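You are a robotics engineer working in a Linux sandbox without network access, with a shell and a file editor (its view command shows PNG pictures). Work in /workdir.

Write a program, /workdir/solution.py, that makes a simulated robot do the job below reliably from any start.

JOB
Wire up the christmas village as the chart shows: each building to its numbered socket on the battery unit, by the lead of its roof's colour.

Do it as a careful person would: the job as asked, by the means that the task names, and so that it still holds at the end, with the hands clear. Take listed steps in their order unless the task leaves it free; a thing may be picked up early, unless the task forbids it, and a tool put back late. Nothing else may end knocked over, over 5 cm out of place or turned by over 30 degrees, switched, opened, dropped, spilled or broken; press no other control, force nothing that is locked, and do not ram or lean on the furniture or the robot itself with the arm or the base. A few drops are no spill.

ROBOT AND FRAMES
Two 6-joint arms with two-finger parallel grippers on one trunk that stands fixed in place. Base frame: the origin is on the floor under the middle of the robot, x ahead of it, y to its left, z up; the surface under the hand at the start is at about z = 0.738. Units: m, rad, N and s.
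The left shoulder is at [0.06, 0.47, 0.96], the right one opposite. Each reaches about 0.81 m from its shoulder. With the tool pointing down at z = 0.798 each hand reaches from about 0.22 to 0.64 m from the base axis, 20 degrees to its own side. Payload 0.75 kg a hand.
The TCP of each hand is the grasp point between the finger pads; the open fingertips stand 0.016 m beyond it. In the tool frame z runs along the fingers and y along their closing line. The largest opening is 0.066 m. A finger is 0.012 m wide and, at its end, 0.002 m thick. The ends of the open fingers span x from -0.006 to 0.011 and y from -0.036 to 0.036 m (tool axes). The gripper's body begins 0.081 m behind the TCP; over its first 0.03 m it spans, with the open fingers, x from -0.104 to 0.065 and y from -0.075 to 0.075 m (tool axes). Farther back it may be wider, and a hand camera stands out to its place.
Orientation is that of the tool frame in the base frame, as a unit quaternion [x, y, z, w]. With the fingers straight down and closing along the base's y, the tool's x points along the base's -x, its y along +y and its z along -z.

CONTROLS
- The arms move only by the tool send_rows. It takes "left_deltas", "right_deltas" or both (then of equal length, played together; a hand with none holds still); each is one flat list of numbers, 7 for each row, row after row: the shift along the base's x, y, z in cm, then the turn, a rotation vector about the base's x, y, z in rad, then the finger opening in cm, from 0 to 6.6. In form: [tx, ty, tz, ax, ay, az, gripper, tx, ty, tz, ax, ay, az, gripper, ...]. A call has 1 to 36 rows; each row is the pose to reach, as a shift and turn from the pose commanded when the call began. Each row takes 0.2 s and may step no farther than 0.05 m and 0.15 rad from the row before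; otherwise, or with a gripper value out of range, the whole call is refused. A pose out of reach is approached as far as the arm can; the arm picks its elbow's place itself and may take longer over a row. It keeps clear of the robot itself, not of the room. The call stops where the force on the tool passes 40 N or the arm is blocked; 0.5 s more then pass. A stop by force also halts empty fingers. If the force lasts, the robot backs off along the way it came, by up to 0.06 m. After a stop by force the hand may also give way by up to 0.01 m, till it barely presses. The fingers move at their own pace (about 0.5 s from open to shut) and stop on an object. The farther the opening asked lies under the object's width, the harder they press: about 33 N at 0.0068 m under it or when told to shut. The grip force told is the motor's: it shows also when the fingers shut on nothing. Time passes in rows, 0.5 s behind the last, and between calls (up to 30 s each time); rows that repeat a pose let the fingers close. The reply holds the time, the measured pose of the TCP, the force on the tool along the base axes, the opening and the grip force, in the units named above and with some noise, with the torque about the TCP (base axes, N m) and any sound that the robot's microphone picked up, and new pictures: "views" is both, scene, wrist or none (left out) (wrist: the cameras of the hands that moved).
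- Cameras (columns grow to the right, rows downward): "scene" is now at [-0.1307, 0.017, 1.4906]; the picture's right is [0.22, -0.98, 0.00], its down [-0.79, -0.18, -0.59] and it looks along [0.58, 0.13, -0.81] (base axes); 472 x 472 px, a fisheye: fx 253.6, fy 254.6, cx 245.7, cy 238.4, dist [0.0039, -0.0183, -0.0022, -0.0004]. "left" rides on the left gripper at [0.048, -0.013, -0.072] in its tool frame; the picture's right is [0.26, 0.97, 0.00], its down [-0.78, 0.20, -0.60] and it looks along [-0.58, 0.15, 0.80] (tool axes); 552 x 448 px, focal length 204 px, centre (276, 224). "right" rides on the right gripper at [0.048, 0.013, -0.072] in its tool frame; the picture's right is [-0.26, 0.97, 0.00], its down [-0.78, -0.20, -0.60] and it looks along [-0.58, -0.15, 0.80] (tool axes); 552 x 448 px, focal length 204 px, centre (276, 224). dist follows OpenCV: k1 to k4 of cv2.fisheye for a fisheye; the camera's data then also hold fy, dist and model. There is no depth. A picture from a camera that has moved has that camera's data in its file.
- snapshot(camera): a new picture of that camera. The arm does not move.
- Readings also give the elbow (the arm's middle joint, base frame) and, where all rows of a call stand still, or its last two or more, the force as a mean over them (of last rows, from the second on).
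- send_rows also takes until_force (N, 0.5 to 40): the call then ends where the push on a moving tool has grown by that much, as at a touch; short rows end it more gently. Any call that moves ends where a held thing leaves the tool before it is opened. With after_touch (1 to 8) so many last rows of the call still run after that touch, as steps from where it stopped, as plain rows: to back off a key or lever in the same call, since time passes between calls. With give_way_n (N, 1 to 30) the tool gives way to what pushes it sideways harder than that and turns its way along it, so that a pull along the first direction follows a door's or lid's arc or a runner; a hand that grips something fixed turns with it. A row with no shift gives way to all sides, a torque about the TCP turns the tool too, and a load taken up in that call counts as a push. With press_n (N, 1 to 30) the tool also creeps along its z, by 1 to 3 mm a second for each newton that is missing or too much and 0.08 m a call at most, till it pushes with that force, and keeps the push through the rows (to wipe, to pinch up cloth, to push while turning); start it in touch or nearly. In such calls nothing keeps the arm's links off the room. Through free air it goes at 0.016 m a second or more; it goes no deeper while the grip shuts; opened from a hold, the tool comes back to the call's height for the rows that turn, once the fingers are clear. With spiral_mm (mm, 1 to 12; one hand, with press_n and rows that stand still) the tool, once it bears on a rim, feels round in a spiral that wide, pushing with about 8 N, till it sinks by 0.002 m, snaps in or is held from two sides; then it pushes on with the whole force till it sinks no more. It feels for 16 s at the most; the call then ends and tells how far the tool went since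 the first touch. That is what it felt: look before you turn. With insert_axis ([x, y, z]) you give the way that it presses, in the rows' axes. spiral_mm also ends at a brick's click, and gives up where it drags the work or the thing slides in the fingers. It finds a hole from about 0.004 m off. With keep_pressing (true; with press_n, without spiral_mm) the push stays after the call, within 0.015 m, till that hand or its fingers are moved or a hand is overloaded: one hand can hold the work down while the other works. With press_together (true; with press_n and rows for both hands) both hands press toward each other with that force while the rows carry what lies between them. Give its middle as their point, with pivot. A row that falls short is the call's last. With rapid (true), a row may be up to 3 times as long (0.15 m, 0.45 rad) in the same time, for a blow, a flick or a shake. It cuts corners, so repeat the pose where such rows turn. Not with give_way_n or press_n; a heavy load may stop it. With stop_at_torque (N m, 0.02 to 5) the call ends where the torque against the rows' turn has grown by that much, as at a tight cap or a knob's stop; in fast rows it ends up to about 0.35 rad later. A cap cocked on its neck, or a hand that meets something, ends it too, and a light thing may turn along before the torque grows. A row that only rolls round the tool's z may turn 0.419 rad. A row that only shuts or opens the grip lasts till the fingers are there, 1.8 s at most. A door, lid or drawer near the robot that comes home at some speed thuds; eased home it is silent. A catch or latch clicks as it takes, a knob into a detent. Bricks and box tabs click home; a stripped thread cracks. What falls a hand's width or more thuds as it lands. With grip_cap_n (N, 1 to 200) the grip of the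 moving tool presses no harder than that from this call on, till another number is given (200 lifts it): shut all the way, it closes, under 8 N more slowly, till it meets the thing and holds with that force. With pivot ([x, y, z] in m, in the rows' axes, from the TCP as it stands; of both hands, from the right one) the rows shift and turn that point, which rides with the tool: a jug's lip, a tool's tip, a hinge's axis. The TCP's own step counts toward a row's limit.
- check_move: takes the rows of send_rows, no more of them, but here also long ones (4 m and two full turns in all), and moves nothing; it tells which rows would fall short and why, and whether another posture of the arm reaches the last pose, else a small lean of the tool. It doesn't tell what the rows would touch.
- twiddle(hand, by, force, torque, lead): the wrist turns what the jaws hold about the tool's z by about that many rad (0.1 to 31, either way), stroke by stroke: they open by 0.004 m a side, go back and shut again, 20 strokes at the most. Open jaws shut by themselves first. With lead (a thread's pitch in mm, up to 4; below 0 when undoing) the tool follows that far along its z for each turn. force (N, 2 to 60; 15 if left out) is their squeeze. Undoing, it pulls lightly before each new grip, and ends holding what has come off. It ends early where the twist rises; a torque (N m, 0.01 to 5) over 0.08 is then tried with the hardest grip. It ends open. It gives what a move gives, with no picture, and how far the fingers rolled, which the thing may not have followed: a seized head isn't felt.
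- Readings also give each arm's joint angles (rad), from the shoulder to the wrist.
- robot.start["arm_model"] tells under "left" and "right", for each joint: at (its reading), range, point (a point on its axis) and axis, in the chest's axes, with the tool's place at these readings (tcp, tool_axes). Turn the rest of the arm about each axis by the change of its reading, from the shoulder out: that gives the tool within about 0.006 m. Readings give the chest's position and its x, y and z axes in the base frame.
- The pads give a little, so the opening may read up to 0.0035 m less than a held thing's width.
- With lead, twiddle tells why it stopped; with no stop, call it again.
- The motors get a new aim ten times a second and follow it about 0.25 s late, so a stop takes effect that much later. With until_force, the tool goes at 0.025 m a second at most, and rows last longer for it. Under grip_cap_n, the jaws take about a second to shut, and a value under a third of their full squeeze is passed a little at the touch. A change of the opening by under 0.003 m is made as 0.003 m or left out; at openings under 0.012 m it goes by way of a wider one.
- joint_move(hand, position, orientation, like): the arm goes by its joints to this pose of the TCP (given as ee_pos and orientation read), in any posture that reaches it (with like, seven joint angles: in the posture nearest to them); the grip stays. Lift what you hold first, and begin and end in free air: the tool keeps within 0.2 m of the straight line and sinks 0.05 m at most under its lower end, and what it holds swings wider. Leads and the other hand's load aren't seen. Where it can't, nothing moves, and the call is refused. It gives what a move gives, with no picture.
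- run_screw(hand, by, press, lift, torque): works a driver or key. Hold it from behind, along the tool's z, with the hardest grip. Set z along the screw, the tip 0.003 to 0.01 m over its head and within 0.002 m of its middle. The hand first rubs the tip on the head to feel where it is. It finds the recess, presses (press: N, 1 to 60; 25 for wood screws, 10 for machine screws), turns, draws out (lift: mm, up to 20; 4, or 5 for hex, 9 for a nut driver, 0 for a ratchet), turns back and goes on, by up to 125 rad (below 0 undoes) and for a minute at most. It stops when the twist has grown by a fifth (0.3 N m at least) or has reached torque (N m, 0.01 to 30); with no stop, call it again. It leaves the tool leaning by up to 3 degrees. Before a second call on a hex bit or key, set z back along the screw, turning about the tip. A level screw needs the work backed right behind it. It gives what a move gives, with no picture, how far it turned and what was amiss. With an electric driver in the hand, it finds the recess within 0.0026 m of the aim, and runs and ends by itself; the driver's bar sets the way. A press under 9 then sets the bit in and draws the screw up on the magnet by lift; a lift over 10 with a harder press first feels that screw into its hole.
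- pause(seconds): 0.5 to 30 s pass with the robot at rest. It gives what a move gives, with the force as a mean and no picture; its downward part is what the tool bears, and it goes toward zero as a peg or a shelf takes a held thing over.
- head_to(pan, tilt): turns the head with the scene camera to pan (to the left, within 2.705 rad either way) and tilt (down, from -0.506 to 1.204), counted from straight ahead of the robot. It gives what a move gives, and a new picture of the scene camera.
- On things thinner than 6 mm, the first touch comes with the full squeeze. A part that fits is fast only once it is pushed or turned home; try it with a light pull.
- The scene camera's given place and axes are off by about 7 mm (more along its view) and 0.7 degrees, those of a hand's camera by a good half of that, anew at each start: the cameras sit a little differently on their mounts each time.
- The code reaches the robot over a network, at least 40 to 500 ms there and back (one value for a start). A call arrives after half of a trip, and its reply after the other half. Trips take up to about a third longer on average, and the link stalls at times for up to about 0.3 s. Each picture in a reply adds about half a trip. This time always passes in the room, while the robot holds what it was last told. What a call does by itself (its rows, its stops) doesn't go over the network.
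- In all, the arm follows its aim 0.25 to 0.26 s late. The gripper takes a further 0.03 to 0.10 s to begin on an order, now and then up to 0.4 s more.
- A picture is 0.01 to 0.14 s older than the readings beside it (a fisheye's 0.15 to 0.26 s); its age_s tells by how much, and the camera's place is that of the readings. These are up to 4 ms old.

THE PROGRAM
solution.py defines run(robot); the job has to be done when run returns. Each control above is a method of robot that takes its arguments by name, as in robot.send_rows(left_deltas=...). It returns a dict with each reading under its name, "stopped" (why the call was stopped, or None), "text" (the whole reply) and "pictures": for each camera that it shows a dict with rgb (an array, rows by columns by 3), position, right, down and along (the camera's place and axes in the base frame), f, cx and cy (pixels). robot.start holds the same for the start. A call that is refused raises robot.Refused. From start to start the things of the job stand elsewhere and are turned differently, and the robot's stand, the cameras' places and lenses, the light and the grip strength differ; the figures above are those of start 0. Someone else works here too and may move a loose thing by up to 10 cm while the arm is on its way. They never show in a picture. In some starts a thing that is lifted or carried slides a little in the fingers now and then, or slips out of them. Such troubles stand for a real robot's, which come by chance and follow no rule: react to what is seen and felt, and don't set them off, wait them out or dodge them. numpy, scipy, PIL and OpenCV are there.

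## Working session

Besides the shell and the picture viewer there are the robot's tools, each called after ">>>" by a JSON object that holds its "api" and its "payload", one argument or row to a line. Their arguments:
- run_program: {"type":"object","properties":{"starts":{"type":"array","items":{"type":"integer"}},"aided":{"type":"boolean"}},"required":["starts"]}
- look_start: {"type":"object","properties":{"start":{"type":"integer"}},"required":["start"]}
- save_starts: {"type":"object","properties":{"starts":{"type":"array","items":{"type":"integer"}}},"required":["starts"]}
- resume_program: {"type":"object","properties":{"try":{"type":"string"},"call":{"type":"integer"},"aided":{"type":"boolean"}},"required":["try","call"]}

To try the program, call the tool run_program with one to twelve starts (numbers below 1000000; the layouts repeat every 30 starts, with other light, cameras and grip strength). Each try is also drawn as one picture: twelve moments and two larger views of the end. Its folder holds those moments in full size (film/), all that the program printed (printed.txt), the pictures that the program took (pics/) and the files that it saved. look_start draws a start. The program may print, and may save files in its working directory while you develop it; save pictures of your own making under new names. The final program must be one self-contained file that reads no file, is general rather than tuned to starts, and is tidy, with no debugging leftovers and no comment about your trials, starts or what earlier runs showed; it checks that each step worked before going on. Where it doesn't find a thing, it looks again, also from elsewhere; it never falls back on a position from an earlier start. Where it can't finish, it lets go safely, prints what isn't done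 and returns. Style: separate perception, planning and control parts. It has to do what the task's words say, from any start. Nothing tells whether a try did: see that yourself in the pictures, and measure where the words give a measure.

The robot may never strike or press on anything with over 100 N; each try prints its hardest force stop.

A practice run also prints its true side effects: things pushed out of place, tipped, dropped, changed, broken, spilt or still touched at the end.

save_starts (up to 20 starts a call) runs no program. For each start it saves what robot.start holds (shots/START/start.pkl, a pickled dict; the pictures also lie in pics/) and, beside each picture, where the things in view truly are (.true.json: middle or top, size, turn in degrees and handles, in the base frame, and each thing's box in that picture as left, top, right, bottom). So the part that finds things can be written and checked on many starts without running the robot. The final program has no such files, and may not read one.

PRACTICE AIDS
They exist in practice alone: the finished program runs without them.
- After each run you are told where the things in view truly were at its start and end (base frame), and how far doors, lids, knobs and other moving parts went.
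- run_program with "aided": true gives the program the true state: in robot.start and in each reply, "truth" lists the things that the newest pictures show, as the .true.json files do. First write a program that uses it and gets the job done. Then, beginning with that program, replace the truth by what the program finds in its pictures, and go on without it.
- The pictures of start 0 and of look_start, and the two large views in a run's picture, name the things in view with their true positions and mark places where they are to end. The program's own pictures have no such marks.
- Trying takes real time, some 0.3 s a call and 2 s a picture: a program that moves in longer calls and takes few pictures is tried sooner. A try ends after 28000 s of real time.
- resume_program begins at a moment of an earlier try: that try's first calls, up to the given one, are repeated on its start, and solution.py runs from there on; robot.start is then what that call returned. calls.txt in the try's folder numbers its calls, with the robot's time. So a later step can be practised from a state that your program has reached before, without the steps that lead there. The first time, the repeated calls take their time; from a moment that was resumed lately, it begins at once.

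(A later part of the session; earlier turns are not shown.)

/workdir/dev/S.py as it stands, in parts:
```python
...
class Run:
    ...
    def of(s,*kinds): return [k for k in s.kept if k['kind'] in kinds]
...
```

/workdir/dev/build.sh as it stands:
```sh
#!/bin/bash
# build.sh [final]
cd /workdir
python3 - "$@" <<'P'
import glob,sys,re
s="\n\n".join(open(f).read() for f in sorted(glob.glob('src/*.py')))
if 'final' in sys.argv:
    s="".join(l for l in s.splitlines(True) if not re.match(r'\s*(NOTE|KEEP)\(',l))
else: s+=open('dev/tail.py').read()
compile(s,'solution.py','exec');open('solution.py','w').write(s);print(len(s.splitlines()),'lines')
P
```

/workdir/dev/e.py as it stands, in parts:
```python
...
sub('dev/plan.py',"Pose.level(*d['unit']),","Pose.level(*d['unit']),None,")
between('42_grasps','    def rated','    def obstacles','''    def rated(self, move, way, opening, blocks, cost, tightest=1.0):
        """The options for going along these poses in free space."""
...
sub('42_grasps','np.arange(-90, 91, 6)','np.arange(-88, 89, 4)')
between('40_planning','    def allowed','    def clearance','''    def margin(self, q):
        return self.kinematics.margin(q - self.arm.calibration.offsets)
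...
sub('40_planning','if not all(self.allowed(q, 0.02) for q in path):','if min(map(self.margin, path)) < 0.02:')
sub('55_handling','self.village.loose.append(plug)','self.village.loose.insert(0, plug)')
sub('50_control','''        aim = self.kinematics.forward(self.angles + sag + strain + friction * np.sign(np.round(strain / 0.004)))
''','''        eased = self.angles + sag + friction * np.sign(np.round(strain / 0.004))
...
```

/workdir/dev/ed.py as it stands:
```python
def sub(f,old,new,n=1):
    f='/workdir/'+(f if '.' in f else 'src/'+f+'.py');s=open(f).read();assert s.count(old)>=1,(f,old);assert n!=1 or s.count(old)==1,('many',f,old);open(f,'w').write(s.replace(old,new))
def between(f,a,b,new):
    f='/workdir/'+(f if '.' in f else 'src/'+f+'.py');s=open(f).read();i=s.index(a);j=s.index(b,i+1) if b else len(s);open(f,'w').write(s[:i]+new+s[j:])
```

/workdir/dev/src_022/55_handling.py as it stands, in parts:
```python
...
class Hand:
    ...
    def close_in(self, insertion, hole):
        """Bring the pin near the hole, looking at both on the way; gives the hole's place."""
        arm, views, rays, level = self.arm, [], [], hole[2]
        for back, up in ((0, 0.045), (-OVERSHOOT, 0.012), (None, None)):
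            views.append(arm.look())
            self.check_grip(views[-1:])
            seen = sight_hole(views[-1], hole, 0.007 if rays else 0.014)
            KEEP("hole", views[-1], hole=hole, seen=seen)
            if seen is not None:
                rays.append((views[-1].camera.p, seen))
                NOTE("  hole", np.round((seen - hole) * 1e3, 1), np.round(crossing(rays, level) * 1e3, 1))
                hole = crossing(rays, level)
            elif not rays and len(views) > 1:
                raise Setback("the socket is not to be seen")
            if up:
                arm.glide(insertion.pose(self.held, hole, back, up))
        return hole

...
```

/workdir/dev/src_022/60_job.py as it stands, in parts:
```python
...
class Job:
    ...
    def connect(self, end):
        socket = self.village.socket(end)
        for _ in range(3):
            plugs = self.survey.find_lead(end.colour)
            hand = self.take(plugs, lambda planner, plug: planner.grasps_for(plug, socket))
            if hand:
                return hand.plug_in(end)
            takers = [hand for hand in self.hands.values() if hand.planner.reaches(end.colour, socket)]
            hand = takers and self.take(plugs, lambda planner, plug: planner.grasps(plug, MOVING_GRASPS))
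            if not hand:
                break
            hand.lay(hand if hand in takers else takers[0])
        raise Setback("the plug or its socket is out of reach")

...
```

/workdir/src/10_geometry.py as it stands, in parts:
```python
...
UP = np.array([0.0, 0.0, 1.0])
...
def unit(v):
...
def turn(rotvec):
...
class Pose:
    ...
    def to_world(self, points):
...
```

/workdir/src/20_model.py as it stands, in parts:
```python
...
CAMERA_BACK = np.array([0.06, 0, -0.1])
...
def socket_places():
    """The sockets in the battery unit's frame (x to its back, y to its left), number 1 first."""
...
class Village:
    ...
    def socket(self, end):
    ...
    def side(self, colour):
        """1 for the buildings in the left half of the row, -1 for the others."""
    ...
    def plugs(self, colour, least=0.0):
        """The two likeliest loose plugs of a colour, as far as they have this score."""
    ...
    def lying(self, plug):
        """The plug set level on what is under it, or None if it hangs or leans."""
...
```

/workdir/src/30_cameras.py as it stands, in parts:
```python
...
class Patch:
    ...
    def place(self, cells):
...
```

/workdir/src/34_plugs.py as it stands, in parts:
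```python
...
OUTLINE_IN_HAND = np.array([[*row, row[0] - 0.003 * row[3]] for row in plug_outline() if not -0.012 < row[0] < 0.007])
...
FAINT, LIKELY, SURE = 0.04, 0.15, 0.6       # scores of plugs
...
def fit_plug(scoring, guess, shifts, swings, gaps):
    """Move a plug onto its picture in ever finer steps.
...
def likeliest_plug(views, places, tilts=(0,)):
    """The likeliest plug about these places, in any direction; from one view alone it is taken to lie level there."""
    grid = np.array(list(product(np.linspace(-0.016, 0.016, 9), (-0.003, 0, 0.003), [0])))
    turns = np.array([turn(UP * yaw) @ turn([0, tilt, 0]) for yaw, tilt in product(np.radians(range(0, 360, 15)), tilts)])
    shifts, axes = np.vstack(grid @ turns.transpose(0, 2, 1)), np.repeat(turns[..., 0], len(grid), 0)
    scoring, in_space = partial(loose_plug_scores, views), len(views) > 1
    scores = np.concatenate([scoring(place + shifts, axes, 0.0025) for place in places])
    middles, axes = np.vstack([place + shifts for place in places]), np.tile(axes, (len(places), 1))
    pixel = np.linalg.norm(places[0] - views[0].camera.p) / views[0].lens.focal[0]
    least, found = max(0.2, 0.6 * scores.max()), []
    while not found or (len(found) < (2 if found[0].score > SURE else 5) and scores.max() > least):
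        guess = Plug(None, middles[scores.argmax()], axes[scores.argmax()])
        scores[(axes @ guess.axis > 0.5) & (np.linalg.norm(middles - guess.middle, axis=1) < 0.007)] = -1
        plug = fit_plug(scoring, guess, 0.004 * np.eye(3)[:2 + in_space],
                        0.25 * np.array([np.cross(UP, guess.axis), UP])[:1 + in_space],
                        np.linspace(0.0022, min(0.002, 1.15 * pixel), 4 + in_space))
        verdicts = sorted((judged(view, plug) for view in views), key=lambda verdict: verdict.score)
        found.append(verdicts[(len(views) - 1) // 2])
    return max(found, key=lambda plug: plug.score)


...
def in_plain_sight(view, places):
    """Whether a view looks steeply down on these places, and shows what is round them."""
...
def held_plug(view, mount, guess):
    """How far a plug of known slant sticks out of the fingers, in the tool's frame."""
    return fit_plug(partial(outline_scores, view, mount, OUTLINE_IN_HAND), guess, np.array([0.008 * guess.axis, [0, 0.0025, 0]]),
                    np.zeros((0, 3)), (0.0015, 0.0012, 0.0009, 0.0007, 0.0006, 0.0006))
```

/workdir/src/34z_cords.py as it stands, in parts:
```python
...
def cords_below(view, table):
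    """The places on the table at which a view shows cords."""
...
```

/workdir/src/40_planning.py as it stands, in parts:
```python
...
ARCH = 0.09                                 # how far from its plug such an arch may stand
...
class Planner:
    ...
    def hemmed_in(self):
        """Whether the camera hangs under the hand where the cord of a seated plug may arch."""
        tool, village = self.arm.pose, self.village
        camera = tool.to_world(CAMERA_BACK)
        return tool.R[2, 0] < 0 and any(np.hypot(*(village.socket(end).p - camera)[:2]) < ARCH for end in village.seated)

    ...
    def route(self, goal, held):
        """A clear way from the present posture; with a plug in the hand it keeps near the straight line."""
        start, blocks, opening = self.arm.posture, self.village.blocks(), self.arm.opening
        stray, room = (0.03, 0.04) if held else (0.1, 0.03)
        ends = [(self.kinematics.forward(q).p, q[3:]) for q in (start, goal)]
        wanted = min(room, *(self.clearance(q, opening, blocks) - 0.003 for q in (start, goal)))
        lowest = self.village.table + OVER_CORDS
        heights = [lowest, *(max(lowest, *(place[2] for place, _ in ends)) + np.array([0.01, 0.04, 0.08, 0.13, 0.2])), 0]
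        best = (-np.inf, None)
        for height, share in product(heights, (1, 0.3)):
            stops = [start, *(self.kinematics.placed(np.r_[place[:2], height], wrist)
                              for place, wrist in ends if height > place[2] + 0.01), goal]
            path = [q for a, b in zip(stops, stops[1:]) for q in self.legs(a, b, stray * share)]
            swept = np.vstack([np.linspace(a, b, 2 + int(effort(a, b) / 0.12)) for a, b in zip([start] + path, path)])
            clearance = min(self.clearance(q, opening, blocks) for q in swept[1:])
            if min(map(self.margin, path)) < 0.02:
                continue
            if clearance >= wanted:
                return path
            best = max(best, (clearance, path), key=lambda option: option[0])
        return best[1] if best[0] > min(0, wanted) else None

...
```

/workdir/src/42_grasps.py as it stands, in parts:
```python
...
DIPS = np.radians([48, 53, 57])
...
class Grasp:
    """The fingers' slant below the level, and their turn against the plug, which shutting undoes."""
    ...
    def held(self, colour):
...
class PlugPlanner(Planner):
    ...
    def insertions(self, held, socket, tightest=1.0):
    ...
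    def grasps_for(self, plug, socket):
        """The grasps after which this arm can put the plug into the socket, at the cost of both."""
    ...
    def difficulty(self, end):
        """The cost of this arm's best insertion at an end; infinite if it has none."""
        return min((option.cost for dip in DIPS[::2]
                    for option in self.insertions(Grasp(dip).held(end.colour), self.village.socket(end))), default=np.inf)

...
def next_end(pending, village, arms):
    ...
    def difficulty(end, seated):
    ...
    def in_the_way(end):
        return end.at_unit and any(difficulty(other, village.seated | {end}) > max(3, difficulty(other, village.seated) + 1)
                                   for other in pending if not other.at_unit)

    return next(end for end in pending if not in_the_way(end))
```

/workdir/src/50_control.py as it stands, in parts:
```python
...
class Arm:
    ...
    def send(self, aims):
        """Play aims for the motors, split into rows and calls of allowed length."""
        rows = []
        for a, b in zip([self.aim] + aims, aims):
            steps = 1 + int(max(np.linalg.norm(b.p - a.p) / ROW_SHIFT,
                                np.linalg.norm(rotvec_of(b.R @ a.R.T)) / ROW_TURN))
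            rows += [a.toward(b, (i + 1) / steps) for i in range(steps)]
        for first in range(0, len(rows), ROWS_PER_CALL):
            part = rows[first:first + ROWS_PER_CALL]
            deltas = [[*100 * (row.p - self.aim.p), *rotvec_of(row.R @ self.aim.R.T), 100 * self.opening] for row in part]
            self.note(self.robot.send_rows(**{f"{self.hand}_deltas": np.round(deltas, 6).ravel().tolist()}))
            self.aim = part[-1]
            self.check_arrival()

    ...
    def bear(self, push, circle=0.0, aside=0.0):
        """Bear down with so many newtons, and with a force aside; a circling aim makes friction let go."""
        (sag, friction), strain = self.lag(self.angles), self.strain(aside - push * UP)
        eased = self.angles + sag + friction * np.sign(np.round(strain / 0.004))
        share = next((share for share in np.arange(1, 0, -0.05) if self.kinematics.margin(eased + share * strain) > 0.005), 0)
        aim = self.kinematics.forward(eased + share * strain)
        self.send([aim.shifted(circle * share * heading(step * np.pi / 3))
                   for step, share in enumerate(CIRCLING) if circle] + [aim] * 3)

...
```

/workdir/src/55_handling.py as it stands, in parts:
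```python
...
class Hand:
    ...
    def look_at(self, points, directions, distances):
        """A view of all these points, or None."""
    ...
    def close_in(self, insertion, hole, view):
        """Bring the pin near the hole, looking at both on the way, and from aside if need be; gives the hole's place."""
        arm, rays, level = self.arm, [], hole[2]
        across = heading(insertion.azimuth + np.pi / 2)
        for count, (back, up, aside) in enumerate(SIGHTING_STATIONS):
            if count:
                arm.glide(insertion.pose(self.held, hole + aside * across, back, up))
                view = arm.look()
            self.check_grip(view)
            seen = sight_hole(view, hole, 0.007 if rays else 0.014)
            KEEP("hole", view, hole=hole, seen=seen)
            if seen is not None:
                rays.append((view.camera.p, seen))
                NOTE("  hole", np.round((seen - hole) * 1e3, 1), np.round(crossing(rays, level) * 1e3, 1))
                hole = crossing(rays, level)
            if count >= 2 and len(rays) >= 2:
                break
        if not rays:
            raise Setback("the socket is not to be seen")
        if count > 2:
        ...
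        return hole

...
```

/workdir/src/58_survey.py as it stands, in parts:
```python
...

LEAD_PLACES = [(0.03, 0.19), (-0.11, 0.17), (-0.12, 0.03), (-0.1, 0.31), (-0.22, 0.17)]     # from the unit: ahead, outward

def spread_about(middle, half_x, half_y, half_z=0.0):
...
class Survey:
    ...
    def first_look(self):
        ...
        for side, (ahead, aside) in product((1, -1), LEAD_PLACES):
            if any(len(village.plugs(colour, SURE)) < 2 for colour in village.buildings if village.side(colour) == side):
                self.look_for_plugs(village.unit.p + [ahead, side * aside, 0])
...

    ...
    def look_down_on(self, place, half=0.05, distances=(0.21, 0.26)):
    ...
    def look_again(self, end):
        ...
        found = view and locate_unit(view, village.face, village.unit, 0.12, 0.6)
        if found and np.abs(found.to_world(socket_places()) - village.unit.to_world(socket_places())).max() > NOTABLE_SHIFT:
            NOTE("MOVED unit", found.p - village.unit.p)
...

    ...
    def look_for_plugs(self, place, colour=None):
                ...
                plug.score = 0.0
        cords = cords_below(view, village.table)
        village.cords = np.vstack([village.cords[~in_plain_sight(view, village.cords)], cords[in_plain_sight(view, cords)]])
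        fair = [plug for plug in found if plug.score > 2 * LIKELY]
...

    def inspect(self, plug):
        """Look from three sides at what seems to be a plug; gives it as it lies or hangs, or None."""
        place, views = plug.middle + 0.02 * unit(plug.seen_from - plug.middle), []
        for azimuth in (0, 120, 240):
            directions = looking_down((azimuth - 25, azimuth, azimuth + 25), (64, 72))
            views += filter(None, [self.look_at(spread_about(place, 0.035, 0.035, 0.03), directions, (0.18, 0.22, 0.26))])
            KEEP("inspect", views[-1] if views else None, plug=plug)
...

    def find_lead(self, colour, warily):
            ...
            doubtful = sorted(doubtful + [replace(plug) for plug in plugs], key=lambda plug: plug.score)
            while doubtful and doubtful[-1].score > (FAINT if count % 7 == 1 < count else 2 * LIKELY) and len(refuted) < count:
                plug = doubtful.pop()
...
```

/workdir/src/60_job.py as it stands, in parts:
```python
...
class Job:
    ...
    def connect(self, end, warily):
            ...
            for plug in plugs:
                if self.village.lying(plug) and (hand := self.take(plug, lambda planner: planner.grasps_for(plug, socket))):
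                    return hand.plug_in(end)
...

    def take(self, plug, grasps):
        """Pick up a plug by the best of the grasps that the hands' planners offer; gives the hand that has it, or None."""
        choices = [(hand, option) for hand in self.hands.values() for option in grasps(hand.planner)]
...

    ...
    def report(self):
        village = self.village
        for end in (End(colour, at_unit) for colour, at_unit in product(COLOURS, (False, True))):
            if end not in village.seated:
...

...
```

```bash
cd /workdir/dev && python - <<'E'
from ed import *
sub('34_plugs','''    turns = np.array([turn(UP * yaw) @ turn([0, tilt, 0]) for yaw, tilt in product(np.radians(range(0, 360, 15)), tilts)])''','''    turns = np.array([turn(UP * yaw) @ turn([0, tilt, 0]) for yaw in np.radians(range(0, 360, 15)) for tilt in tilts])''')
sub('34_plugs','''    return fit_plug(partial(outline_scores, view, mount, OUTLINE_IN_HAND), guess, np.array([0.008 * guess.axis, [0, 0.0025, 0]]),
''','''    shifts = np.array([0.008 * guess.axis, [0, 0.0025, 0]])
    return fit_plug(partial(outline_scores, view, mount, OUTLINE_IN_HAND), guess, shifts,
''')
sub('40_planning','''        tool, village = self.arm.pose, self.village
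        camera = tool.to_world(CAMERA_BACK)
        return tool.R[2, 0] < 0 and any(np.hypot(*(village.socket(end).p - camera)[:2]) < ARCH for end in village.seated)''','''        tool, sockets = self.arm.pose, map(self.village.socket, self.village.seated)
        camera = tool.to_world(CAMERA_BACK)
        return tool.R[2, 0] < 0 and any(np.hypot(*(socket.p - camera)[:2]) < ARCH for socket in sockets)''')
sub('40_planning','''        heights = [lowest, *(max(lowest, *(place[2] for place, _ in ends)) + np.array([0.01, 0.04, 0.08, 0.13, 0.2])), 0]''','''        level = max(lowest, *(place[2] for place, _ in ends))
        heights = [lowest, *(level + np.array([0.01, 0.04, 0.08, 0.13, 0.2])), 0]''')
sub('42_grasps','''        return min((option.cost for dip in DIPS[::2]
                    for option in self.insertions(Grasp(dip).held(end.colour), self.village.socket(end))), default=np.inf)''','''        socket = self.village.socket(end)
        return min((option.cost for dip in DIPS[::2]
                    for option in self.insertions(Grasp(dip).held(end.colour), socket)), default=np.inf)''')
sub('42_grasps','''        return end.at_unit and any(difficulty(other, village.seated | {end}) > max(3, difficulty(other, village.seated) + 1)
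                                   for other in pending if not other.at_unit)

    return next(end for end in pending if not in_the_way(end))''','''        return any(difficulty(other, village.seated | {end}) > max(3, difficulty(other, village.seated) + 1)
                   for other in pending if not other.at_unit)

    return next(end for end in pending if not (end.at_unit and in_the_way(end)))''')
sub('50_control','''100 * self.opening] for row in part]''','''100 * self.opening]
                      for row in part]''')
sub('50_control','''np.arange(1, 0, -0.05) if self.kinematics''','''np.arange(1, 0, -0.05)
                      if self.kinematics''')
sub('55_handling','''"""Bring the pin near the hole, looking at both on the way, and from aside if need be; gives the hole's place."""''','''"""Bring the pin near the hole, looking at both on the way; gives the hole's place."""''')
sub('58_survey','''LEAD_PLACES = [(0.03, 0.19), (-0.11, 0.17), (-0.12, 0.03), (-0.1, 0.31), (-0.22, 0.17)]     # from the unit: ahead, outward''','''# Where to look first for leads: ahead of the battery unit, and out to either side of it.
LEAD_PLACES = [(0.03, 0.19), (-0.11, 0.17), (-0.12, 0.03), (-0.1, 0.31), (-0.22, 0.17)]''')
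sub('58_survey','''            if any(len(village.plugs(colour, SURE)) < 2 for colour in village.buildings if village.side(colour) == side):''','''            colours = [colour for colour in village.buildings if village.side(colour) == side]
            if any(len(village.plugs(colour, SURE)) < 2 for colour in colours):''')
sub('58_survey','''        village = self.village
        view = self.look_down_on(village.unit.p, 0.1, (0.28, 0.33))''','''        village, sockets = self.village, socket_places()
        view = self.look_down_on(village.unit.p, 0.1, (0.28, 0.33))''')
sub('58_survey','found.to_world(socket_places()) - village.unit.to_world(socket_places())','found.to_world(sockets) - village.unit.to_world(sockets)')
sub('58_survey','''        cords = cords_below(view, village.table)
        village.cords = np.vstack([village.cords[~in_plain_sight(view, village.cords)], cords[in_plain_sight(view, cords)]])''','''        former, cords = village.cords, cords_below(view, village.table)
        village.cords = np.vstack([former[~in_plain_sight(view, former)], cords[in_plain_sight(view, cords)]])''')
sub('58_survey','''        place, views = plug.middle + 0.02 * unit(plug.seen_from - plug.middle), []''','''        points, views = spread_about(plug.middle + 0.02 * unit(plug.seen_from - plug.middle), 0.035, 0.035, 0.03), []''')
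sub('58_survey','self.look_at(spread_about(place, 0.035, 0.035, 0.03), directions','self.look_at(points, directions')
sub('58_survey','''            while doubtful and doubtful[-1].score > (FAINT if count % 7 == 1 < count else 2 * LIKELY) and len(refuted) < count:''','''            worth_a_look = FAINT if count in (8, 15, len(places)) else 2 * LIKELY
            while doubtful and doubtful[-1].score > worth_a_look and len(refuted) < count:''')
sub('60_job','''                if self.village.lying(plug) and (hand := self.take(plug, lambda planner: planner.grasps_for(plug, socket))):''','''                lies = self.village.lying(plug)
                if lies and (hand := self.take(plug, lambda planner: planner.grasps_for(plug, socket))):''')
sub('60_job','''"""Pick up a plug by the best of the grasps that the hands' planners offer; gives the hand that has it, or None."""''','''"""Pick up a plug by the best grasp that the hands' planners offer; gives the hand that has it, or None."""''')
E
./build.sh final && python lint.py && ./build.sh
```

```text
2169 lines
undefined set()
unused set()
long []
2300 lines
```

>>> {"api": "run_program", "payload": {
  "starts": [99,100,101,102,103,104,105,107,109,110,122,127]
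}}

```text
start 99: the program ran to its end; ended at 1423 s after 780 calls; force stops 0; side effects: none; picture: runs/047_start99/film.png
truly, at the start (base frame, m): red lead middle [0.397, 0.199, 0.751]; red plug middle [0.29, 0.081, 0.755], turned 145.0 degrees; red plug middle [0.321, 0.059, 0.755], turned 145.0 degrees; blue lead middle [0.355, 0.314, 0.751]; blue plug middle [0.331, 0.172, 0.755], turned 178.0 degrees; blue plug middle [0.369, 0.17, 0.755], turned 179.0 degrees; yellow lead middle [0.514, 0.325, 0.751]; yellow plug middle [0.479, 0.186, 0.755], turned 173.0 degrees; yellow plug middle [0.516, 0.181, 0.755], turned 173.0 degrees; green lead middle [0.288, -0.341, 0.751]; green plug middle [0.275, -0.198, 0.755], turned -2.0 degrees; green plug middle [0.312, -0.199, 0.755], turned -2.0 degrees; orange lead middle [0.429, -0.348, 0.752]; orange plug middle [0.41, -0.2, 0.755], turned -2.0 degrees; orange plug middle [0.442, -0.212, 0.755], turned -5.0 degrees; purple lead middle [0.425, -0.401, 0.752]
truly, at the end (base frame, m): red lead middle [0.555, 0.152, 0.808]; red plug middle [0.447, 0.002, 0.799], turned 176.0 degrees; red plug middle [0.613, 0.332, 0.781], turned 116.0 degrees; blue lead middle [0.484, 0.049, 0.833]; blue plug middle [0.439, 0.081, 0.799], turned 85.0 degrees; blue plug middle [0.582, 0.172, 0.781], turned 95.0 degrees; yellow lead middle [0.529, 0.031, 0.796]; yellow plug middle [0.457, -0.077, 0.799], turned 14.0 degrees; yellow plug middle [0.551, 0.044, 0.78], turned 23.0 degrees; green lead middle [0.507, -0.096, 0.822]; green plug middle [0.444, 0.042, 0.799], turned 114.0 degrees; orange lead middle [0.527, -0.251, 0.789]; orange plug middle [0.461, -0.117, 0.799], turned 136.0 degrees; purple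 lead middle [0.498, -0.233, 0.789]; purple plug middle [0.452, -0.038, 0.799], turned 102.0 degrees; purple plug middle [0.579, -0.384, 0.781], turned 80.0 degrees
12 of 12 plugs are home in their sockets.

start 100: the program ran to its end; ended at 1220 s after 690 calls; force stops 0; side effects: none; picture: runs/047_start100/film.png
truly, at the start (base frame, m): red lead middle [0.385, 0.411, 0.739]; red plug middle [0.272, 0.3, 0.742], turned 143.0 degrees; red plug middle [0.302, 0.276, 0.742], turned 138.0 degrees; blue lead middle [0.352, 0.394, 0.739]; blue plug middle [0.351, 0.247, 0.742], turned -176.0 degrees; blue plug middle [0.417, 0.263, 0.742], turned -166.0 degrees; yellow lead middle [0.506, 0.437, 0.738]; yellow plug middle [0.468, 0.305, 0.742], turned 155.0 degrees; yellow plug middle [0.501, 0.29, 0.742], turned 155.0 degrees; green lead middle [0.333, -0.229, 0.74]; green plug middle [0.28, -0.093, 0.742], turned 13.0 degrees; green plug middle [0.315, -0.088, 0.742], turned 10.0 degrees; orange lead middle [0.308, -0.232, 0.739]; orange plug middle [0.382, -0.109, 0.742], turned -33.0 degrees; orange plug middle [0.412, -0.132, 0.742], turned -35.0 degrees; purple lead middle [0.481, -0.279, 0.738]
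truly, at the end (base frame, m): red lead middle [0.475, 0.308, 0.786]; blue lead middle [0.487, 0.307, 0.781]; blue plug middle [0.583, 0.294, 0.768], turned 106.0 degrees; yellow lead middle [0.513, 0.15, 0.786]; yellow plug middle [0.571, 0.176, 0.768], turned 83.0 degrees; green lead middle [0.485, -0.005, 0.783]; green plug middle [0.583, 0.001, 0.768], turned 124.0 degrees; orange lead middle [0.48, -0.104, 0.77]; orange plug middle [0.551, -0.134, 0.768], turned 79.0 degrees; purple lead middle [0.513, -0.14, 0.771]; purple plug middle [0.597, -0.283, 0.768], turned 81.0 degrees; model bakery middle [0.605, 0.443, 0.791], turned -91.0 degrees
12 of 12 plugs are home in their sockets.

start 101: the program ran to its end; ended at 1048 s after 666 calls; force stops 0; side effects: none; picture: runs/047_start101/film.png
truly, at the start (base frame, m): red lead middle [0.318, 0.346, 0.738]; red plug middle [0.286, 0.191, 0.742], turned 175.0 degrees; red plug middle [0.323, 0.187, 0.741], turned 175.0 degrees; blue lead middle [0.435, 0.382, 0.738]; blue plug middle [0.389, 0.245, 0.741], turned 169.0 degrees; blue plug middle [0.426, 0.238, 0.741], turned 169.0 degrees; yellow lead middle [0.513, 0.385, 0.738]; yellow plug middle [0.504, 0.245, 0.741], turned 173.0 degrees; yellow plug middle [0.54, 0.241, 0.741], turned 173.0 degrees; green lead middle [0.305, -0.165, 0.738]; green plug middle [0.248, -0.033, 0.741], turned 16.0 degrees; green plug middle [0.284, -0.023, 0.741], turned 16.0 degrees; orange lead middle [0.231, -0.241, 0.738]; orange plug middle [0.247, -0.098, 0.741], turned -14.0 degrees; orange plug middle [0.284, -0.107, 0.742], turned -16.0 degrees; purple lead middle [0.419, -0.298, 0.738]
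truly, at the end (base frame, m): red lead middle [0.475, 0.255, 0.787]; red plug middle [0.424, 0.071, 0.785], turned 75.0 degrees; red plug middle [0.583, 0.349, 0.767], turned 105.0 degrees; blue lead middle [0.511, 0.265, 0.783]; blue plug middle [0.435, 0.151, 0.785], turned 78.0 degrees; blue plug middle [0.585, 0.223, 0.767], turned 98.0 degrees; yellow lead middle [0.473, 0.113, 0.811]; yellow plug middle [0.544, 0.108, 0.767], turned 100.0 degrees; green lead middle [0.456, -0.031, 0.798]; green plug middle [0.429, 0.111, 0.785], turned 136.0 degrees; green plug middle [0.52, -0.044, 0.768], turned 119.0 degrees; orange lead middle [0.438, -0.182, 0.775]; orange plug middle [0.516, -0.181, 0.767], turned 72.0 degrees; purple lead middle [0.445, -0.171, 0.766]; purple plug middle [0.419, 0.032, 0.786], turned 108.0 degrees; purple plug middle [0.516, -0.313, 0.767], turned 66.0 degrees
12 of 12 plugs are home in their sockets.

start 102: the program ran to its end; ended at 1375 s after 794 calls; force stops 0; side effects: none; picture: runs/047_start102/film.png
truly, at the start (base frame, m): red lead middle [0.402, 0.25, 0.736]; red plug middle [0.346, 0.109, 0.738], turned 157.0 degrees; red plug middle [0.381, 0.094, 0.738], turned 157.0 degrees; blue lead middle [0.392, 0.352, 0.734]; blue plug middle [0.403, 0.208, 0.738], turned -168.0 degrees; blue plug middle [0.441, 0.216, 0.738], turned -168.0 degrees; yellow lead middle [0.483, 0.327, 0.734]; yellow plug middle [0.488, 0.183, 0.738], turned -171.0 degrees; yellow plug middle [0.524, 0.189, 0.738], turned -171.0 degrees; green lead middle [0.435, -0.247, 0.734]; green plug middle [0.339, -0.141, 0.738], turned 35.0 degrees; green plug middle [0.37, -0.117, 0.738], turned 35.0 degrees; orange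 lead middle [0.456, -0.364, 0.735]; orange plug middle [0.419, -0.219, 0.738], turned 10.0 degrees; orange plug middle [0.458, -0.226, 0.738], turned 12.0 degrees; purple lead middle [0.529, -0.363, 0.734]
truly, at the end (base frame, m): red lead middle [0.516, 0.221, 0.781]; red plug middle [0.481, 0.028, 0.781], turned 110.0 degrees; blue lead middle [0.499, 0.234, 0.767]; blue plug middle [0.57, 0.25, 0.764], turned 97.0 degrees; blue plug middle [0.486, 0.108, 0.781], turned 107.0 degrees; yellow lead middle [0.516, 0.079, 0.8]; yellow plug middle [0.585, 0.084, 0.764], turned 29.0 degrees; green lead middle [0.512, -0.041, 0.799]; green plug middle [0.483, 0.068, 0.781], turned 61.0 degrees; green plug middle [0.582, -0.05, 0.763], turned 104.0 degrees; orange lead middle [0.527, -0.212, 0.784]; orange plug middle [0.473, -0.092, 0.781], turned 111.0 degrees; orange plug middle [0.583, -0.174, 0.763], turned 93.0 degrees; purple lead middle [0.549, -0.21, 0.766]; purple plug middle [0.478, -0.012, 0.781], turned 93.0 degrees; purple plug middle [0.666, -0.321, 0.763], turned 83.0 degrees
12 of 12 plugs are home in their sockets.

start 103: the program ran to its end; ended at 1455 s after 855 calls; force stops 0; side effects: none; picture: runs/047_start103/film.png
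truly, at the start (base frame, m): red lead middle [0.355, 0.493, 0.748]; red plug middle [0.348, 0.333, 0.751], turned -176.0 degrees; red plug middle [0.385, 0.339, 0.751], turned -174.0 degrees; blue lead middle [0.376, 0.398, 0.748]; blue plug middle [0.373, 0.254, 0.751], turned -174.0 degrees; blue plug middle [0.411, 0.258, 0.752], turned -174.0 degrees; yellow lead middle [0.473, 0.428, 0.748]; yellow plug middle [0.478, 0.283, 0.751], turned -171.0 degrees; yellow plug middle [0.514, 0.289, 0.751], turned -171.0 degrees; green lead middle [0.36, -0.228, 0.748]; green plug middle [0.356, -0.084, 0.751], turned -6.0 degrees; green plug middle [0.393, -0.088, 0.751], turned -6.0 degrees; orange lead middle [0.41, -0.086, 0.748]; orange plug middle [0.335, 0.036, 0.751], turned -10.0 degrees; orange plug middle [0.372, 0.03, 0.751], turned -10.0 degrees; purple lead middle [0.546, -0.25, 0.748]
truly, at the end (base frame, m): red lead middle [0.544, 0.344, 0.791]; blue lead middle [0.52, 0.369, 0.777]; blue plug middle [0.584, 0.321, 0.778], turned 112.0 degrees; yellow lead middle [0.558, 0.2, 0.798]; yellow plug middle [0.628, 0.196, 0.777], turned 90.0 degrees; green lead middle [0.497, 0.072, 0.797]; green plug middle [0.611, 0.066, 0.777], turned 2.0 degrees; orange lead middle [0.57, -0.071, 0.793]; orange plug middle [0.62, -0.106, 0.777], turned 81.0 degrees; purple lead middle [0.542, -0.107, 0.787]; purple plug middle [0.625, -0.277, 0.777], turned 66.0 degrees
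12 of 12 plugs are home in their sockets.

start 104: the program ran to its end; ended at 1313 s after 752 calls; force stops 0; side effects: none; picture: runs/047_start104/film.png
truly, at the start (base frame, m): red lead middle [0.217, 0.283, 0.72]; red plug middle [0.296, 0.158, 0.756], turned -138.0 degrees; red plug middle [0.324, 0.183, 0.756], turned -136.0 degrees; blue lead middle [0.41, 0.427, 0.752]; blue plug middle [0.401, 0.282, 0.756], turned -176.0 degrees; blue plug middle [0.439, 0.288, 0.756], turned -170.0 degrees; yellow lead middle [0.46, 0.423, 0.752]; yellow plug middle [0.475, 0.28, 0.756], turned -175.0 degrees; yellow plug middle [0.51, 0.288, 0.756], turned -165.0 degrees; green lead middle [0.294, -0.154, 0.752]; green plug middle [0.294, -0.01, 0.756], turned -7.0 degrees; green plug middle [0.331, -0.015, 0.756], turned -7.0 degrees; orange lead middle [0.483, -0.27, 0.752]; orange plug middle [0.422, -0.143, 0.756], turned 15.0 degrees; orange plug middle [0.456, -0.126, 0.756], turned 15.0 degrees; purple lead middle [0.512, -0.256, 0.752]
truly, at the end (base frame, m): red lead middle [0.511, 0.302, 0.792]; red plug middle [0.457, 0.105, 0.8], turned 109.0 degrees; red plug middle [0.592, 0.437, 0.781], turned 35.0 degrees; blue lead middle [0.532, 0.248, 0.79]; blue plug middle [0.431, 0.18, 0.8], turned -1.0 degrees; blue plug middle [0.582, 0.3, 0.782], turned 58.0 degrees; yellow lead middle [0.521, 0.177, 0.795]; yellow plug middle [0.483, 0.029, 0.799], turned 53.0 degrees; yellow plug middle [0.595, 0.182, 0.781], turned 93.0 degrees; green lead middle [0.512, 0.025, 0.827]; green plug middle [0.444, 0.143, 0.799], turned 178.0 degrees; green plug middle [0.604, 0.053, 0.781], turned 73.0 degrees; orange lead middle [0.56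, -0.145, 0.804]; orange plug middle [0.496, -0.009, 0.799], turned 132.0 degrees; orange plug middle [0.596, -0.111, 0.781], turned 86.0 degrees; purple lead middle [0.553, -0.094, 0.791]
12 of 12 plugs are home in their sockets.

start 105: the program ran to its end; ended at 1259 s after 798 calls; force stops 0; side effects: none; picture: runs/047_start105/film.png
truly, at the start (base frame, m): red lead middle [0.388, 0.23, 0.75]; red plug middle [0.343, 0.077, 0.752], turned 172.0 degrees; red plug middle [0.38, 0.071, 0.752], turned 177.0 degrees; blue lead middle [0.426, 0.218, 0.748]; blue plug middle [0.426, 0.075, 0.752], turned -179.0 degrees; blue plug middle [0.463, 0.079, 0.752], turned -173.0 degrees; yellow lead middle [0.523, 0.261, 0.748]; yellow plug middle [0.499, 0.119, 0.752], turned 178.0 degrees; yellow plug middle [0.536, 0.118, 0.752], turned 178.0 degrees; green lead middle [0.313, -0.431, 0.748]; green plug middle [0.34, -0.289, 0.752], turned -18.0 degrees; green plug middle [0.375, -0.3, 0.752], turned -18.0 degrees; orange lead middle [0.403, -0.302, 0.75]; orange plug middle [0.337, -0.178, 0.752], turned 23.0 degrees; orange plug middle [0.372, -0.163, 0.752], turned 23.0 degrees; purple lead middle [0.454, -0.454, 0.748]
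truly, at the end (base frame, m): red lead middle [0.523, 0.109, 0.798]; red plug middle [0.472, -0.095, 0.796], turned 67.0 degrees; red plug middle [0.629, 0.248, 0.778], turned 107.0 degrees; blue lead middle [0.539, 0.112, 0.793]; blue plug middle [0.479, -0.016, 0.796], turned 51.0 degrees; blue plug middle [0.623, 0.114, 0.778], turned 84.0 degrees; yellow lead middle [0.498, -0.044, 0.792]; yellow plug middle [0.466, -0.175, 0.796], turned -37.0 degrees; yellow plug middle [0.602, -0.012, 0.778], turned 51.0 degrees; green lead middle [0.517, -0.184, 0.812]; green plug middle [0.476, -0.056, 0.797], turned 99.0 degrees; green plug middle [0.573, -0.177, 0.778], turned 49.0 degrees; orange lead middle [0.583, -0.276, 0.791]; purple lead middle [0.509, -0.332, 0.776]; purple plug middle [0.469, -0.135, 0.796], turned 88.0 degrees; purple plug middle [0.587, -0.487, 0.778], turned 70.0 degrees
Not done: the orange lead at the battery unit (the plug or its socket is out of reach).
11 of 12 plugs are home in their sockets.

start 107: the program ran to its end; ended at 1308 s after 740 calls; force stops 0; side effects: none; picture: runs/047_start107/film.png
truly, at the start (base frame, m): red lead middle [0.283, 0.269, 0.739]; red plug middle [0.26, 0.112, 0.743], turned 178.0 degrees; red plug middle [0.298, 0.111, 0.743], turned 178.0 degrees; blue lead middle [0.368, 0.165, 0.739]; blue plug middle [0.315, 0.029, 0.743], turned -170.0 degrees; blue plug middle [0.353, 0.035, 0.743], turned -170.0 degrees; yellow lead middle [0.53, 0.251, 0.739]; yellow plug middle [0.485, 0.114, 0.743], turned 169.0 degrees; yellow plug middle [0.521, 0.107, 0.743], turned 169.0 degrees; green lead middle [0.302, -0.266, 0.739]; green plug middle [0.304, -0.121, 0.743],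 turned -8.0 degrees; green plug middle [0.341, -0.127, 0.743], turned -7.0 degrees; orange lead middle [0.32, -0.433, 0.739]; orange plug middle [0.364, -0.293, 0.743], turned -28.0 degrees; orange plug middle [0.402, -0.316, 0.743], turned -27.0 degrees; purple lead middle [0.304, -0.355, 0.74]
truly, at the end (base frame, m): red lead middle [0.524, 0.159, 0.783]; red plug middle [0.434, -0.036, 0.786], turned 83.0 degrees; red plug middle [0.641, 0.28, 0.769], turned 38.0 degrees; blue lead middle [0.514, 0.155, 0.776]; blue plug middle [0.436, 0.044, 0.786], turned 79.0 degrees; blue plug middle [0.572, 0.119, 0.768], turned 86.0 degrees; yellow lead middle [0.517, -0.012, 0.785]; yellow plug middle [0.433, -0.116, 0.786], turned -7.0 degrees; yellow plug middle [0.542, -0.001, 0.769], turned 23.0 degrees; green lead middle [0.461, -0.134, 0.805]; green plug middle [0.435, 0.004, 0.786], turned 106.0 degrees; green plug middle [0.534, -0.137, 0.768], turned 90.0 degrees; orange lead middle [0.468, -0.281, 0.784]; orange plug middle [0.433, -0.156, 0.786], turned 134.0 degrees; purple lead middle [0.453, -0.277, 0.77]; purple plug middle [0.434, -0.076, 0.787], turned 89.0 degrees
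12 of 12 plugs are home in their sockets.

start 109: the program ran to its end; ended at 1484 s after 752 calls; force stops 0; side effects: none; picture: runs/047_start109/film.png
truly, at the start (base frame, m): red lead middle [0.276, 0.247, 0.744]; red plug middle [0.305, 0.091, 0.748], turned -176.0 degrees; blue lead middle [0.337, 0.319, 0.744]; blue plug middle [0.34, 0.175, 0.748], turned -171.0 degrees; blue plug middle [0.378, 0.181, 0.748], turned -171.0 degrees; yellow lead middle [0.45, 0.281, 0.744]; yellow plug middle [0.43, 0.138, 0.748], turned 179.0 degrees; yellow plug middle [0.466, 0.138, 0.748], turned 179.0 degrees; green lead middle [0.32, -0.275, 0.745]; green plug middle [0.249, -0.15, 0.748], turned 23.0 degrees; green plug middle [0.284, -0.135, 0.748], turned 23.0 degrees; orange lead middle [0.382, -0.362, 0.747]; orange plug middle [0.314, -0.222, 0.748], turned 22.0 degrees; orange plug middle [0.353, -0.236, 0.748], turned 19.0 degrees; purple lead middle [0.396, -0.399, 0.745]; purple plug middle [0.406, -0.239, 0.748], turned -12.0 degrees
truly, at the end (base frame, m): red lead middle [0.442, 0.195, 0.792]; red plug middle [0.394, -0.009, 0.792], turned 88.0 degrees; red plug middle [0.558, 0.33, 0.774], turned 110.0 degrees; blue lead middle [0.449, 0.195, 0.787]; blue plug middle [0.391, 0.071, 0.792], turned 67.0 degrees; blue plug middle [0.521, 0.179, 0.774], turned 96.0 degrees; yellow lead middle [0.473, 0.031, 0.796]; yellow plug middle [0.397, -0.089, 0.792], turned 32.0 degrees; yellow plug middle [0.53, 0.027, 0.774], turned 80.0 degrees; green lead middle [0.429, -0.107, 0.823]; green plug middle [0.517, -0.118, 0.775], turned 107.0 degrees; green plug middle [0.393, 0.031, 0.792], turned 6.0 degrees; orange lead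 middle [0.417, -0.245, 0.781]; orange plug middle [0.398, -0.129, 0.793], turned 113.0 degrees; purple lead middle [0.406, -0.255, 0.784]; purple plug middle [0.395, -0.049, 0.792], turned 114.0 degrees
12 of 12 plugs are home in their sockets.

start 110: the program ran to its end; ended at 1441 s after 749 calls; force stops 0; side effects: none; picture: runs/047_start110/film.png
truly, at the start (base frame, m): red lead middle [0.425, 0.209, 0.749]; red plug middle [0.325, 0.084, 0.752], turned 150.0 degrees; red plug middle [0.359, 0.066, 0.752], turned 148.0 degrees; blue lead middle [0.414, 0.298, 0.748]; blue plug middle [0.391, 0.154, 0.752], turned 175.0 degrees; blue plug middle [0.431, 0.155, 0.752], turned 175.0 degrees; yellow lead middle [0.487, 0.282, 0.748]; yellow plug middle [0.486, 0.138, 0.752], turned -175.0 degrees; yellow plug middle [0.523, 0.143, 0.752], turned -173.0 degrees; green lead middle [0.286, -0.284, 0.746]; green plug middle [0.347, -0.153, 0.752], turned -33.0 degrees; green plug middle [0.378, -0.174, 0.752], turned -33.0 degrees; orange lead middle [0.402, -0.39, 0.748]; orange plug middle [0.418, -0.247, 0.752], turned -14.0 degrees; orange plug middle [0.455, -0.256, 0.752], turned -14.0 degrees; purple lead middle [0.503, -0.434, 0.748]
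truly, at the end (base frame, m): red lead middle [0.545, 0.15, 0.823]; red plug middle [0.485, -0.023, 0.796], turned 11.0 degrees; red plug middle [0.546, 0.331, 0.778], turned -32.0 degrees; blue lead middle [0.497, 0.148, 0.793]; blue plug middle [0.499, 0.057, 0.797], turned 40.0 degrees; blue plug middle [0.581, 0.176, 0.777], turned 88.0 degrees; yellow lead middle [0.534, 0.046, 0.809]; yellow plug middle [0.474, -0.102, 0.795], turned 33.0 degrees; yellow plug middle [0.597, 0.047, 0.777], turned 71.0 degrees; green lead middle [0.519, -0.123, 0.819]; green plug middle [0.491, 0.017, 0.795], turned 105.0 degrees; green plug middle [0.612, -0.112, 0.777], turned 105.0 degrees; orange lead middle [0.523, -0.274, 0.792]; orange plug middle [0.468, -0.142, 0.795], turned 119.0 degrees; orange plug middle [0.61, -0.279, 0.777], turned 80.0 degrees; purple lead middle [0.532, -0.269, 0.776]
12 of 12 plugs are home in their sockets.

start 122: the program ran to its end; ended at 1145 s after 707 calls; force stops 0; side effects: none; picture: runs/047_start122/film.png
truly, at the start (base frame, m): red lead middle [0.239, 0.278, 0.721]; red plug middle [0.289, 0.132, 0.743], turned -151.0 degrees; red plug middle [0.322, 0.15, 0.743], turned -151.0 degrees; blue lead middle [0.423, 0.413, 0.739]; blue plug middle [0.393, 0.272, 0.743], turned 174.0 degrees; blue plug middle [0.431, 0.27, 0.743], turned 176.0 degrees; yellow lead middle [0.494, 0.394, 0.739]; yellow plug middle [0.484, 0.25, 0.743], turned -173.0 degrees; yellow plug middle [0.521, 0.252, 0.743], turned -172.0 degrees; green lead middle [0.328, -0.264, 0.739]; green plug middle [0.305, -0.122, 0.743], turned 2.0 degrees; green plug middle [0.342, -0.121, 0.743], turned 2.0 degrees; orange lead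 middle [0.47, -0.257, 0.739]; orange plug middle [0.443, -0.115, 0.743], turned 3.0 degrees; orange plug middle [0.481, -0.113, 0.743], turned 3.0 degrees; purple lead middle [0.556, -0.269, 0.739]
truly, at the end (base frame, m): red lead middle [0.5, 0.284, 0.783]; red plug middle [0.469, 0.077, 0.787], turned 84.0 degrees; blue lead middle [0.513, 0.289, 0.778]; blue plug middle [0.483, 0.156, 0.787], turned 54.0 degrees; blue plug middle [0.578, 0.316, 0.769], turned 109.0 degrees; yellow lead middle [0.493, 0.136, 0.794]; yellow plug middle [0.455, -0.002, 0.787], turned 33.0 degrees; yellow plug middle [0.563, 0.163, 0.77], turned 79.0 degrees; green lead middle [0.513, -0.004, 0.821]; green plug middle [0.476, 0.116, 0.786], turned 134.0 degrees; green plug middle [0.612, 0.023, 0.769], turned 38.0 degrees; orange lead middle [0.516, -0.161, 0.785]; orange plug middle [0.448, -0.041, 0.787], turned 142.0 degrees; orange plug middle [0.605, -0.139, 0.769], turned 97.0 degrees; purple lead middle [0.522, -0.163, 0.774]; purple plug middle [0.462, 0.037, 0.786], turned 99.0 degrees
12 of 12 plugs are home in their sockets.

start 127: the program ran to its end; ended at 1429 s after 886 calls; force stops 0; side effects: none; picture: runs/047_start127/film.png
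truly, at the start (base frame, m): red lead middle [0.309, 0.245, 0.749]; red plug middle [0.268, 0.091, 0.753], turned 172.0 degrees; red plug middle [0.305, 0.085, 0.753], turned 172.0 degrees; blue lead middle [0.418, 0.304, 0.749]; blue plug middle [0.337, 0.184, 0.753], turned 154.0 degrees; blue plug middle [0.372, 0.167, 0.753], turned 154.0 degrees; yellow lead middle [0.532, 0.305, 0.749]; yellow plug middle [0.48, 0.171, 0.753], turned 166.0 degrees; yellow plug middle [0.516, 0.162, 0.753], turned 166.0 degrees; green lead middle [0.354, -0.14, 0.763]; green plug middle [0.255, -0.043, 0.753], turned 31.0 degrees; green plug middle [0.287, -0.024, 0.753], turned 31.0 degrees; orange lead middle [0.306, -0.343, 0.749]; orange plug middle [0.315, -0.199, 0.753], turned -11.0 degrees; orange plug middle [0.352, -0.206, 0.753], turned -11.0 degrees; purple lead middle [0.449, -0.366, 0.749]
truly, at the end (base frame, m): red lead middle [0.499, 0.204, 0.797]; red plug middle [0.446, 0.004, 0.797], turned 62.0 degrees; blue lead middle [0.516, 0.206, 0.795]; blue plug middle [0.476, 0.078, 0.797], turned 67.0 degrees; blue plug middle [0.575, 0.196, 0.779], turned 96.0 degrees; yellow lead middle [0.484, 0.052, 0.814]; yellow plug middle [0.415, -0.07, 0.797], turned 5.0 degrees; yellow plug middle [0.569, 0.044, 0.779], turned 30.0 degrees; green lead middle [0.505, -0.094, 0.817]; green plug middle [0.575, -0.09, 0.779], turned 76.0 degrees; green plug middle [0.46, 0.041, 0.798], turned 85.0 degrees; orange lead middle [0.441, -0.159, 0.788]; orange plug middle [0.527, -0.233, 0.779], turned 82.0 degrees; orange plug middle [0.4, -0.107, 0.798], turned 157.0 degrees; purple lead middle [0.462, -0.24, 0.781]; purple plug middle [0.43, -0.033, 0.797], turned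 110.0 degrees
12 of 12 plugs are home in their sockets.
```

```bash
cd /workdir/dev && python seq.py 047; python stands.py 047 | awk 'NF>1'
```

```text
100  pB pU oqB oU gB gU yB yU bB bU rB rU? [] 0
101  pB pU ox@214B os@253U gB gU yB yU bB bU rB rU [] 0
102  pB pU os@221B? gB oU ...gL@377 gs@407U yB yU bB bx@585U rB .rL@665 rUnn [] 0
103  pB pU gs@224L@220 gx@259B gU oB oU yB yU bB bU rs@605qQ!L@601 i rx@654qQ!L@650 i rs@697qQ!L@693 rs@732UMU i rB [] 0
104  pB pU oB oU gL@314 gB gU yB yx@491U bL@528 bB bU rqB rU [] 0
105  pB pU gs@219B gU oB! i! i! .....yB yL@461 yU bB bU rB rU i! i! i! [] 0
107  pB pU os@223qQ!L@219 i oB gB .....oU gU yB yU bB bU rB rU [] 0
109  pB pU oB oU gB gx@345U???!L@341 i gx@439U yB yU bB bU rB rU [] 0
110  pB pU oB oU gB gU yB yU bs@476B bU i ..rs@583L@578 rB rs@656L@651 rU [] 0
122  pB pU oB oU gL@297 gB gU yB yU bB bU rB rU [] 0
127  pB ps@222U os@268B?nn! i oB i .....oL@451 ox@480U gB gU yB yU bB bs@741U rB rU [] 0
99  pB pU oB oU gB gU yB yU bs@481B bU rB .....rx@644U???!L@639 i rU [] 0
102  w4 t F32; @756 est11(0.69) w6 t >w6 t T14;
127  w5 t F32; @346 est10(0.42) T20; T11; T8; T26; T11; T17; T17; T14; T23; T11;
```

```bash
cd /workdir/dev && grep -E "INSPECT|SETBACK|plugs at.*orange|PICK.*orange|survey" ../runs/047_start105/notes.txt | cut -c1-330 | head -12; grep -E "MOVED" -B3 -A3 ../runs/047_start103/notes.txt | cut -c1-160; python - <<'E'
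from S import *
R=Run('047_start105');print([(k['kind'],k['call']) for k in R.of('inspect','leads','scene') if 280<k['call']<380])
E
```

```text
[123 None]  plugs at [ 0.3538 -0.1421] [('purple', 0.96), ('purple', 0.92), ('orange', 0.92), ('orange', 0.92)]
[123 None] survey 0.7505994028249113 [ 0.4738 -0.1121  0.7866] {'yellow': array([ 0.6044, -0.0066,  0.7686]), 'blue': array([0.6238, 0.1182, 0.7686]), 'red': array([0.629 , 0.251 , 0.7686]), 'purple': array([ 0.5948, -0.4832,  0.7686]), 'orange': array([ 0.6205, -0.3297,  0.7686]), 'green': array([ 0.577 , -0.1717,  0.7686])} ['
[269 None]  plugs at [ 0.3448 -0.2881] [('green', 0.95), ('orange', 0.97)]
[309 None]  plugs at [ 0.3863 -0.1593] [('orange', 0.89)]
[309 None] PICK right Plug(colour='orange', middle=array([ 0.3864, -0.1598,  0.7566]), axis=array([-0.33 ,  0.944,  0.   ]), score=0.0) [ 48. -26.   0.] 7.627950055607652
[360 None]  plugs at [ 0.5038 -0.1121] [('orange', 0.68)]
[360 None] SETBACK orange lead at the battery unit the plug or its socket is out of reach
[370 None]  plugs at [ 0.5031 -0.247 ] [('orange', 0.55), ('orange', 0.04), ('orange', 0.6), ('orange', 0.04)]
[379 None] INSPECT 3 [ 0.5038 -0.2461  0.7566] Plug(colour='orange', middle=array([ 0.5036, -0.2469,  0.7564]), axis=array([-0.7246, -0.6767, -0.1303]), score=0.8134187579154968)
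[379 None] SETBACK orange lead at the battery unit the plug or its socket is out of reach
[394 None]  plugs at [ 0.5038 -0.2461] [('orange', 0.76), ('orange', 0.05), ('green', 0.06)]
[403 None] INSPECT 3 [ 0.5039 -0.247   0.7566] Plug(colour='orange', middle=array([ 0.5035, -0.2472,  0.7575]), axis=array([-0.7258, -0.6685, -0.1626]), score=0.8165837049484252)
[746 None]   held [ 1.8 -0.7 10.4] 47.6 0.44
[746 None] INSERT red lead at the battery unit [0.4925 0.1086 0.7808] 16 0.6663280329757226
[748 1287.3]  go left 4 [ 59.  37.  85. -56.  59. 107.]
[749 None] MOVED red lead at the battery unit
[749 None] INSERT red lead at the battery unit [0.4886 0.1508 0.7808] 21 0.6858235478420165
[751 1290.7]  go left 3 [ 57.  33.  92. -57.  59. 111.]
[752 None]   held [ 2.1 -0.6 10.7] 47.6 0.48
[('scene', 305), ('leads', 309), ('scene', 347), ('leads', 351), ('leads', 354), ('leads', 357), ('leads', 360), ('scene', 364), ('leads', 370), ('inspect', 373), ('inspect', 376), ('inspect', 379)]
```

```bash
cd /workdir/dev && python kv.py 047_start105 309 370 376 047_start103 600 650 728; grep -E "^\[(59|6|7[0-4])[0-9]+ " ../runs/047_start103/notes.txt | grep -E "PICK|LAY|SETB|SUSP|then|SHOVEL" | cut -c1-190 | tail -22
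```

```text
[601 None] PICK left Plug(colour='red', middle=array([0.4121, 0.3134, 0.7508]), axis=array([-0.3513, -0.9362,  0.    ]), score=0.0) [48.  0.  0.] 1.7978869392246368
[605 None]   SHOVEL 0.016 [-1.6 -2.4  0. ] 0.51 [-4. -1.]
[622 None]   SUSPECT 40
[622 None]   then 34
[622 None] SETBACK red lead at the building a cord has come along with the red plug
[622 None] LAY left Plug(colour='red', middle=array([0.418 , 0.3693, 0.7508]), axis=array([-0.3884, -0.9215,  0.    ]), score=1.0)
[650 None] PICK left Plug(colour='red', middle=array([0.4186, 0.366 , 0.7508]), axis=array([-0.3898, -0.9209,  0.    ]), score=0.0) [48.  0.  0.] 1.8361893186821416
[665 None]   SUSPECT 42
[665 None]   then 38
[665 None] SETBACK red lead at the building a cord has come along with the red plug
[665 None] LAY left Plug(colour='red', middle=array([0.438 , 0.4293, 0.7508]), axis=array([-0.4723, -0.8814,  0.    ]), score=1.0)
[693 None] PICK left Plug(colour='red', middle=array([0.4381, 0.427 , 0.7508]), axis=array([-0.4766, -0.8791,  0.    ]), score=0.0) [48.  0.  0.] 1.9456172483437908
[697 None]   SHOVEL 0.02 [ 0.3 -0.8  0. ] 0.77 [-12.  -6.  -2.   2.  33.  36.]
[714 None]   SUSPECT 28
[714 None]   then 32
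[714 None] SETBACK red lead at the building a cord has come along with the red plug
[714 None] LAY left Plug(colour='red', middle=array([0.478 , 0.4093, 0.7508]), axis=array([-0.256 , -0.9667,  0.    ]), score=1.0)
[728 None] PICK left Plug(colour='red', middle=array([0.4842, 0.4071, 0.7508]), axis=array([-0.1324, -0.9912,  0.    ]), score=0.0) [48.  0.  0.] 1.954426849406194
[732 None]   SHOVEL 0.004 [-0.  -0.5  0. ] 0.89 [-42. -39. -36.   9.  12.  15.  62.  70.]
```

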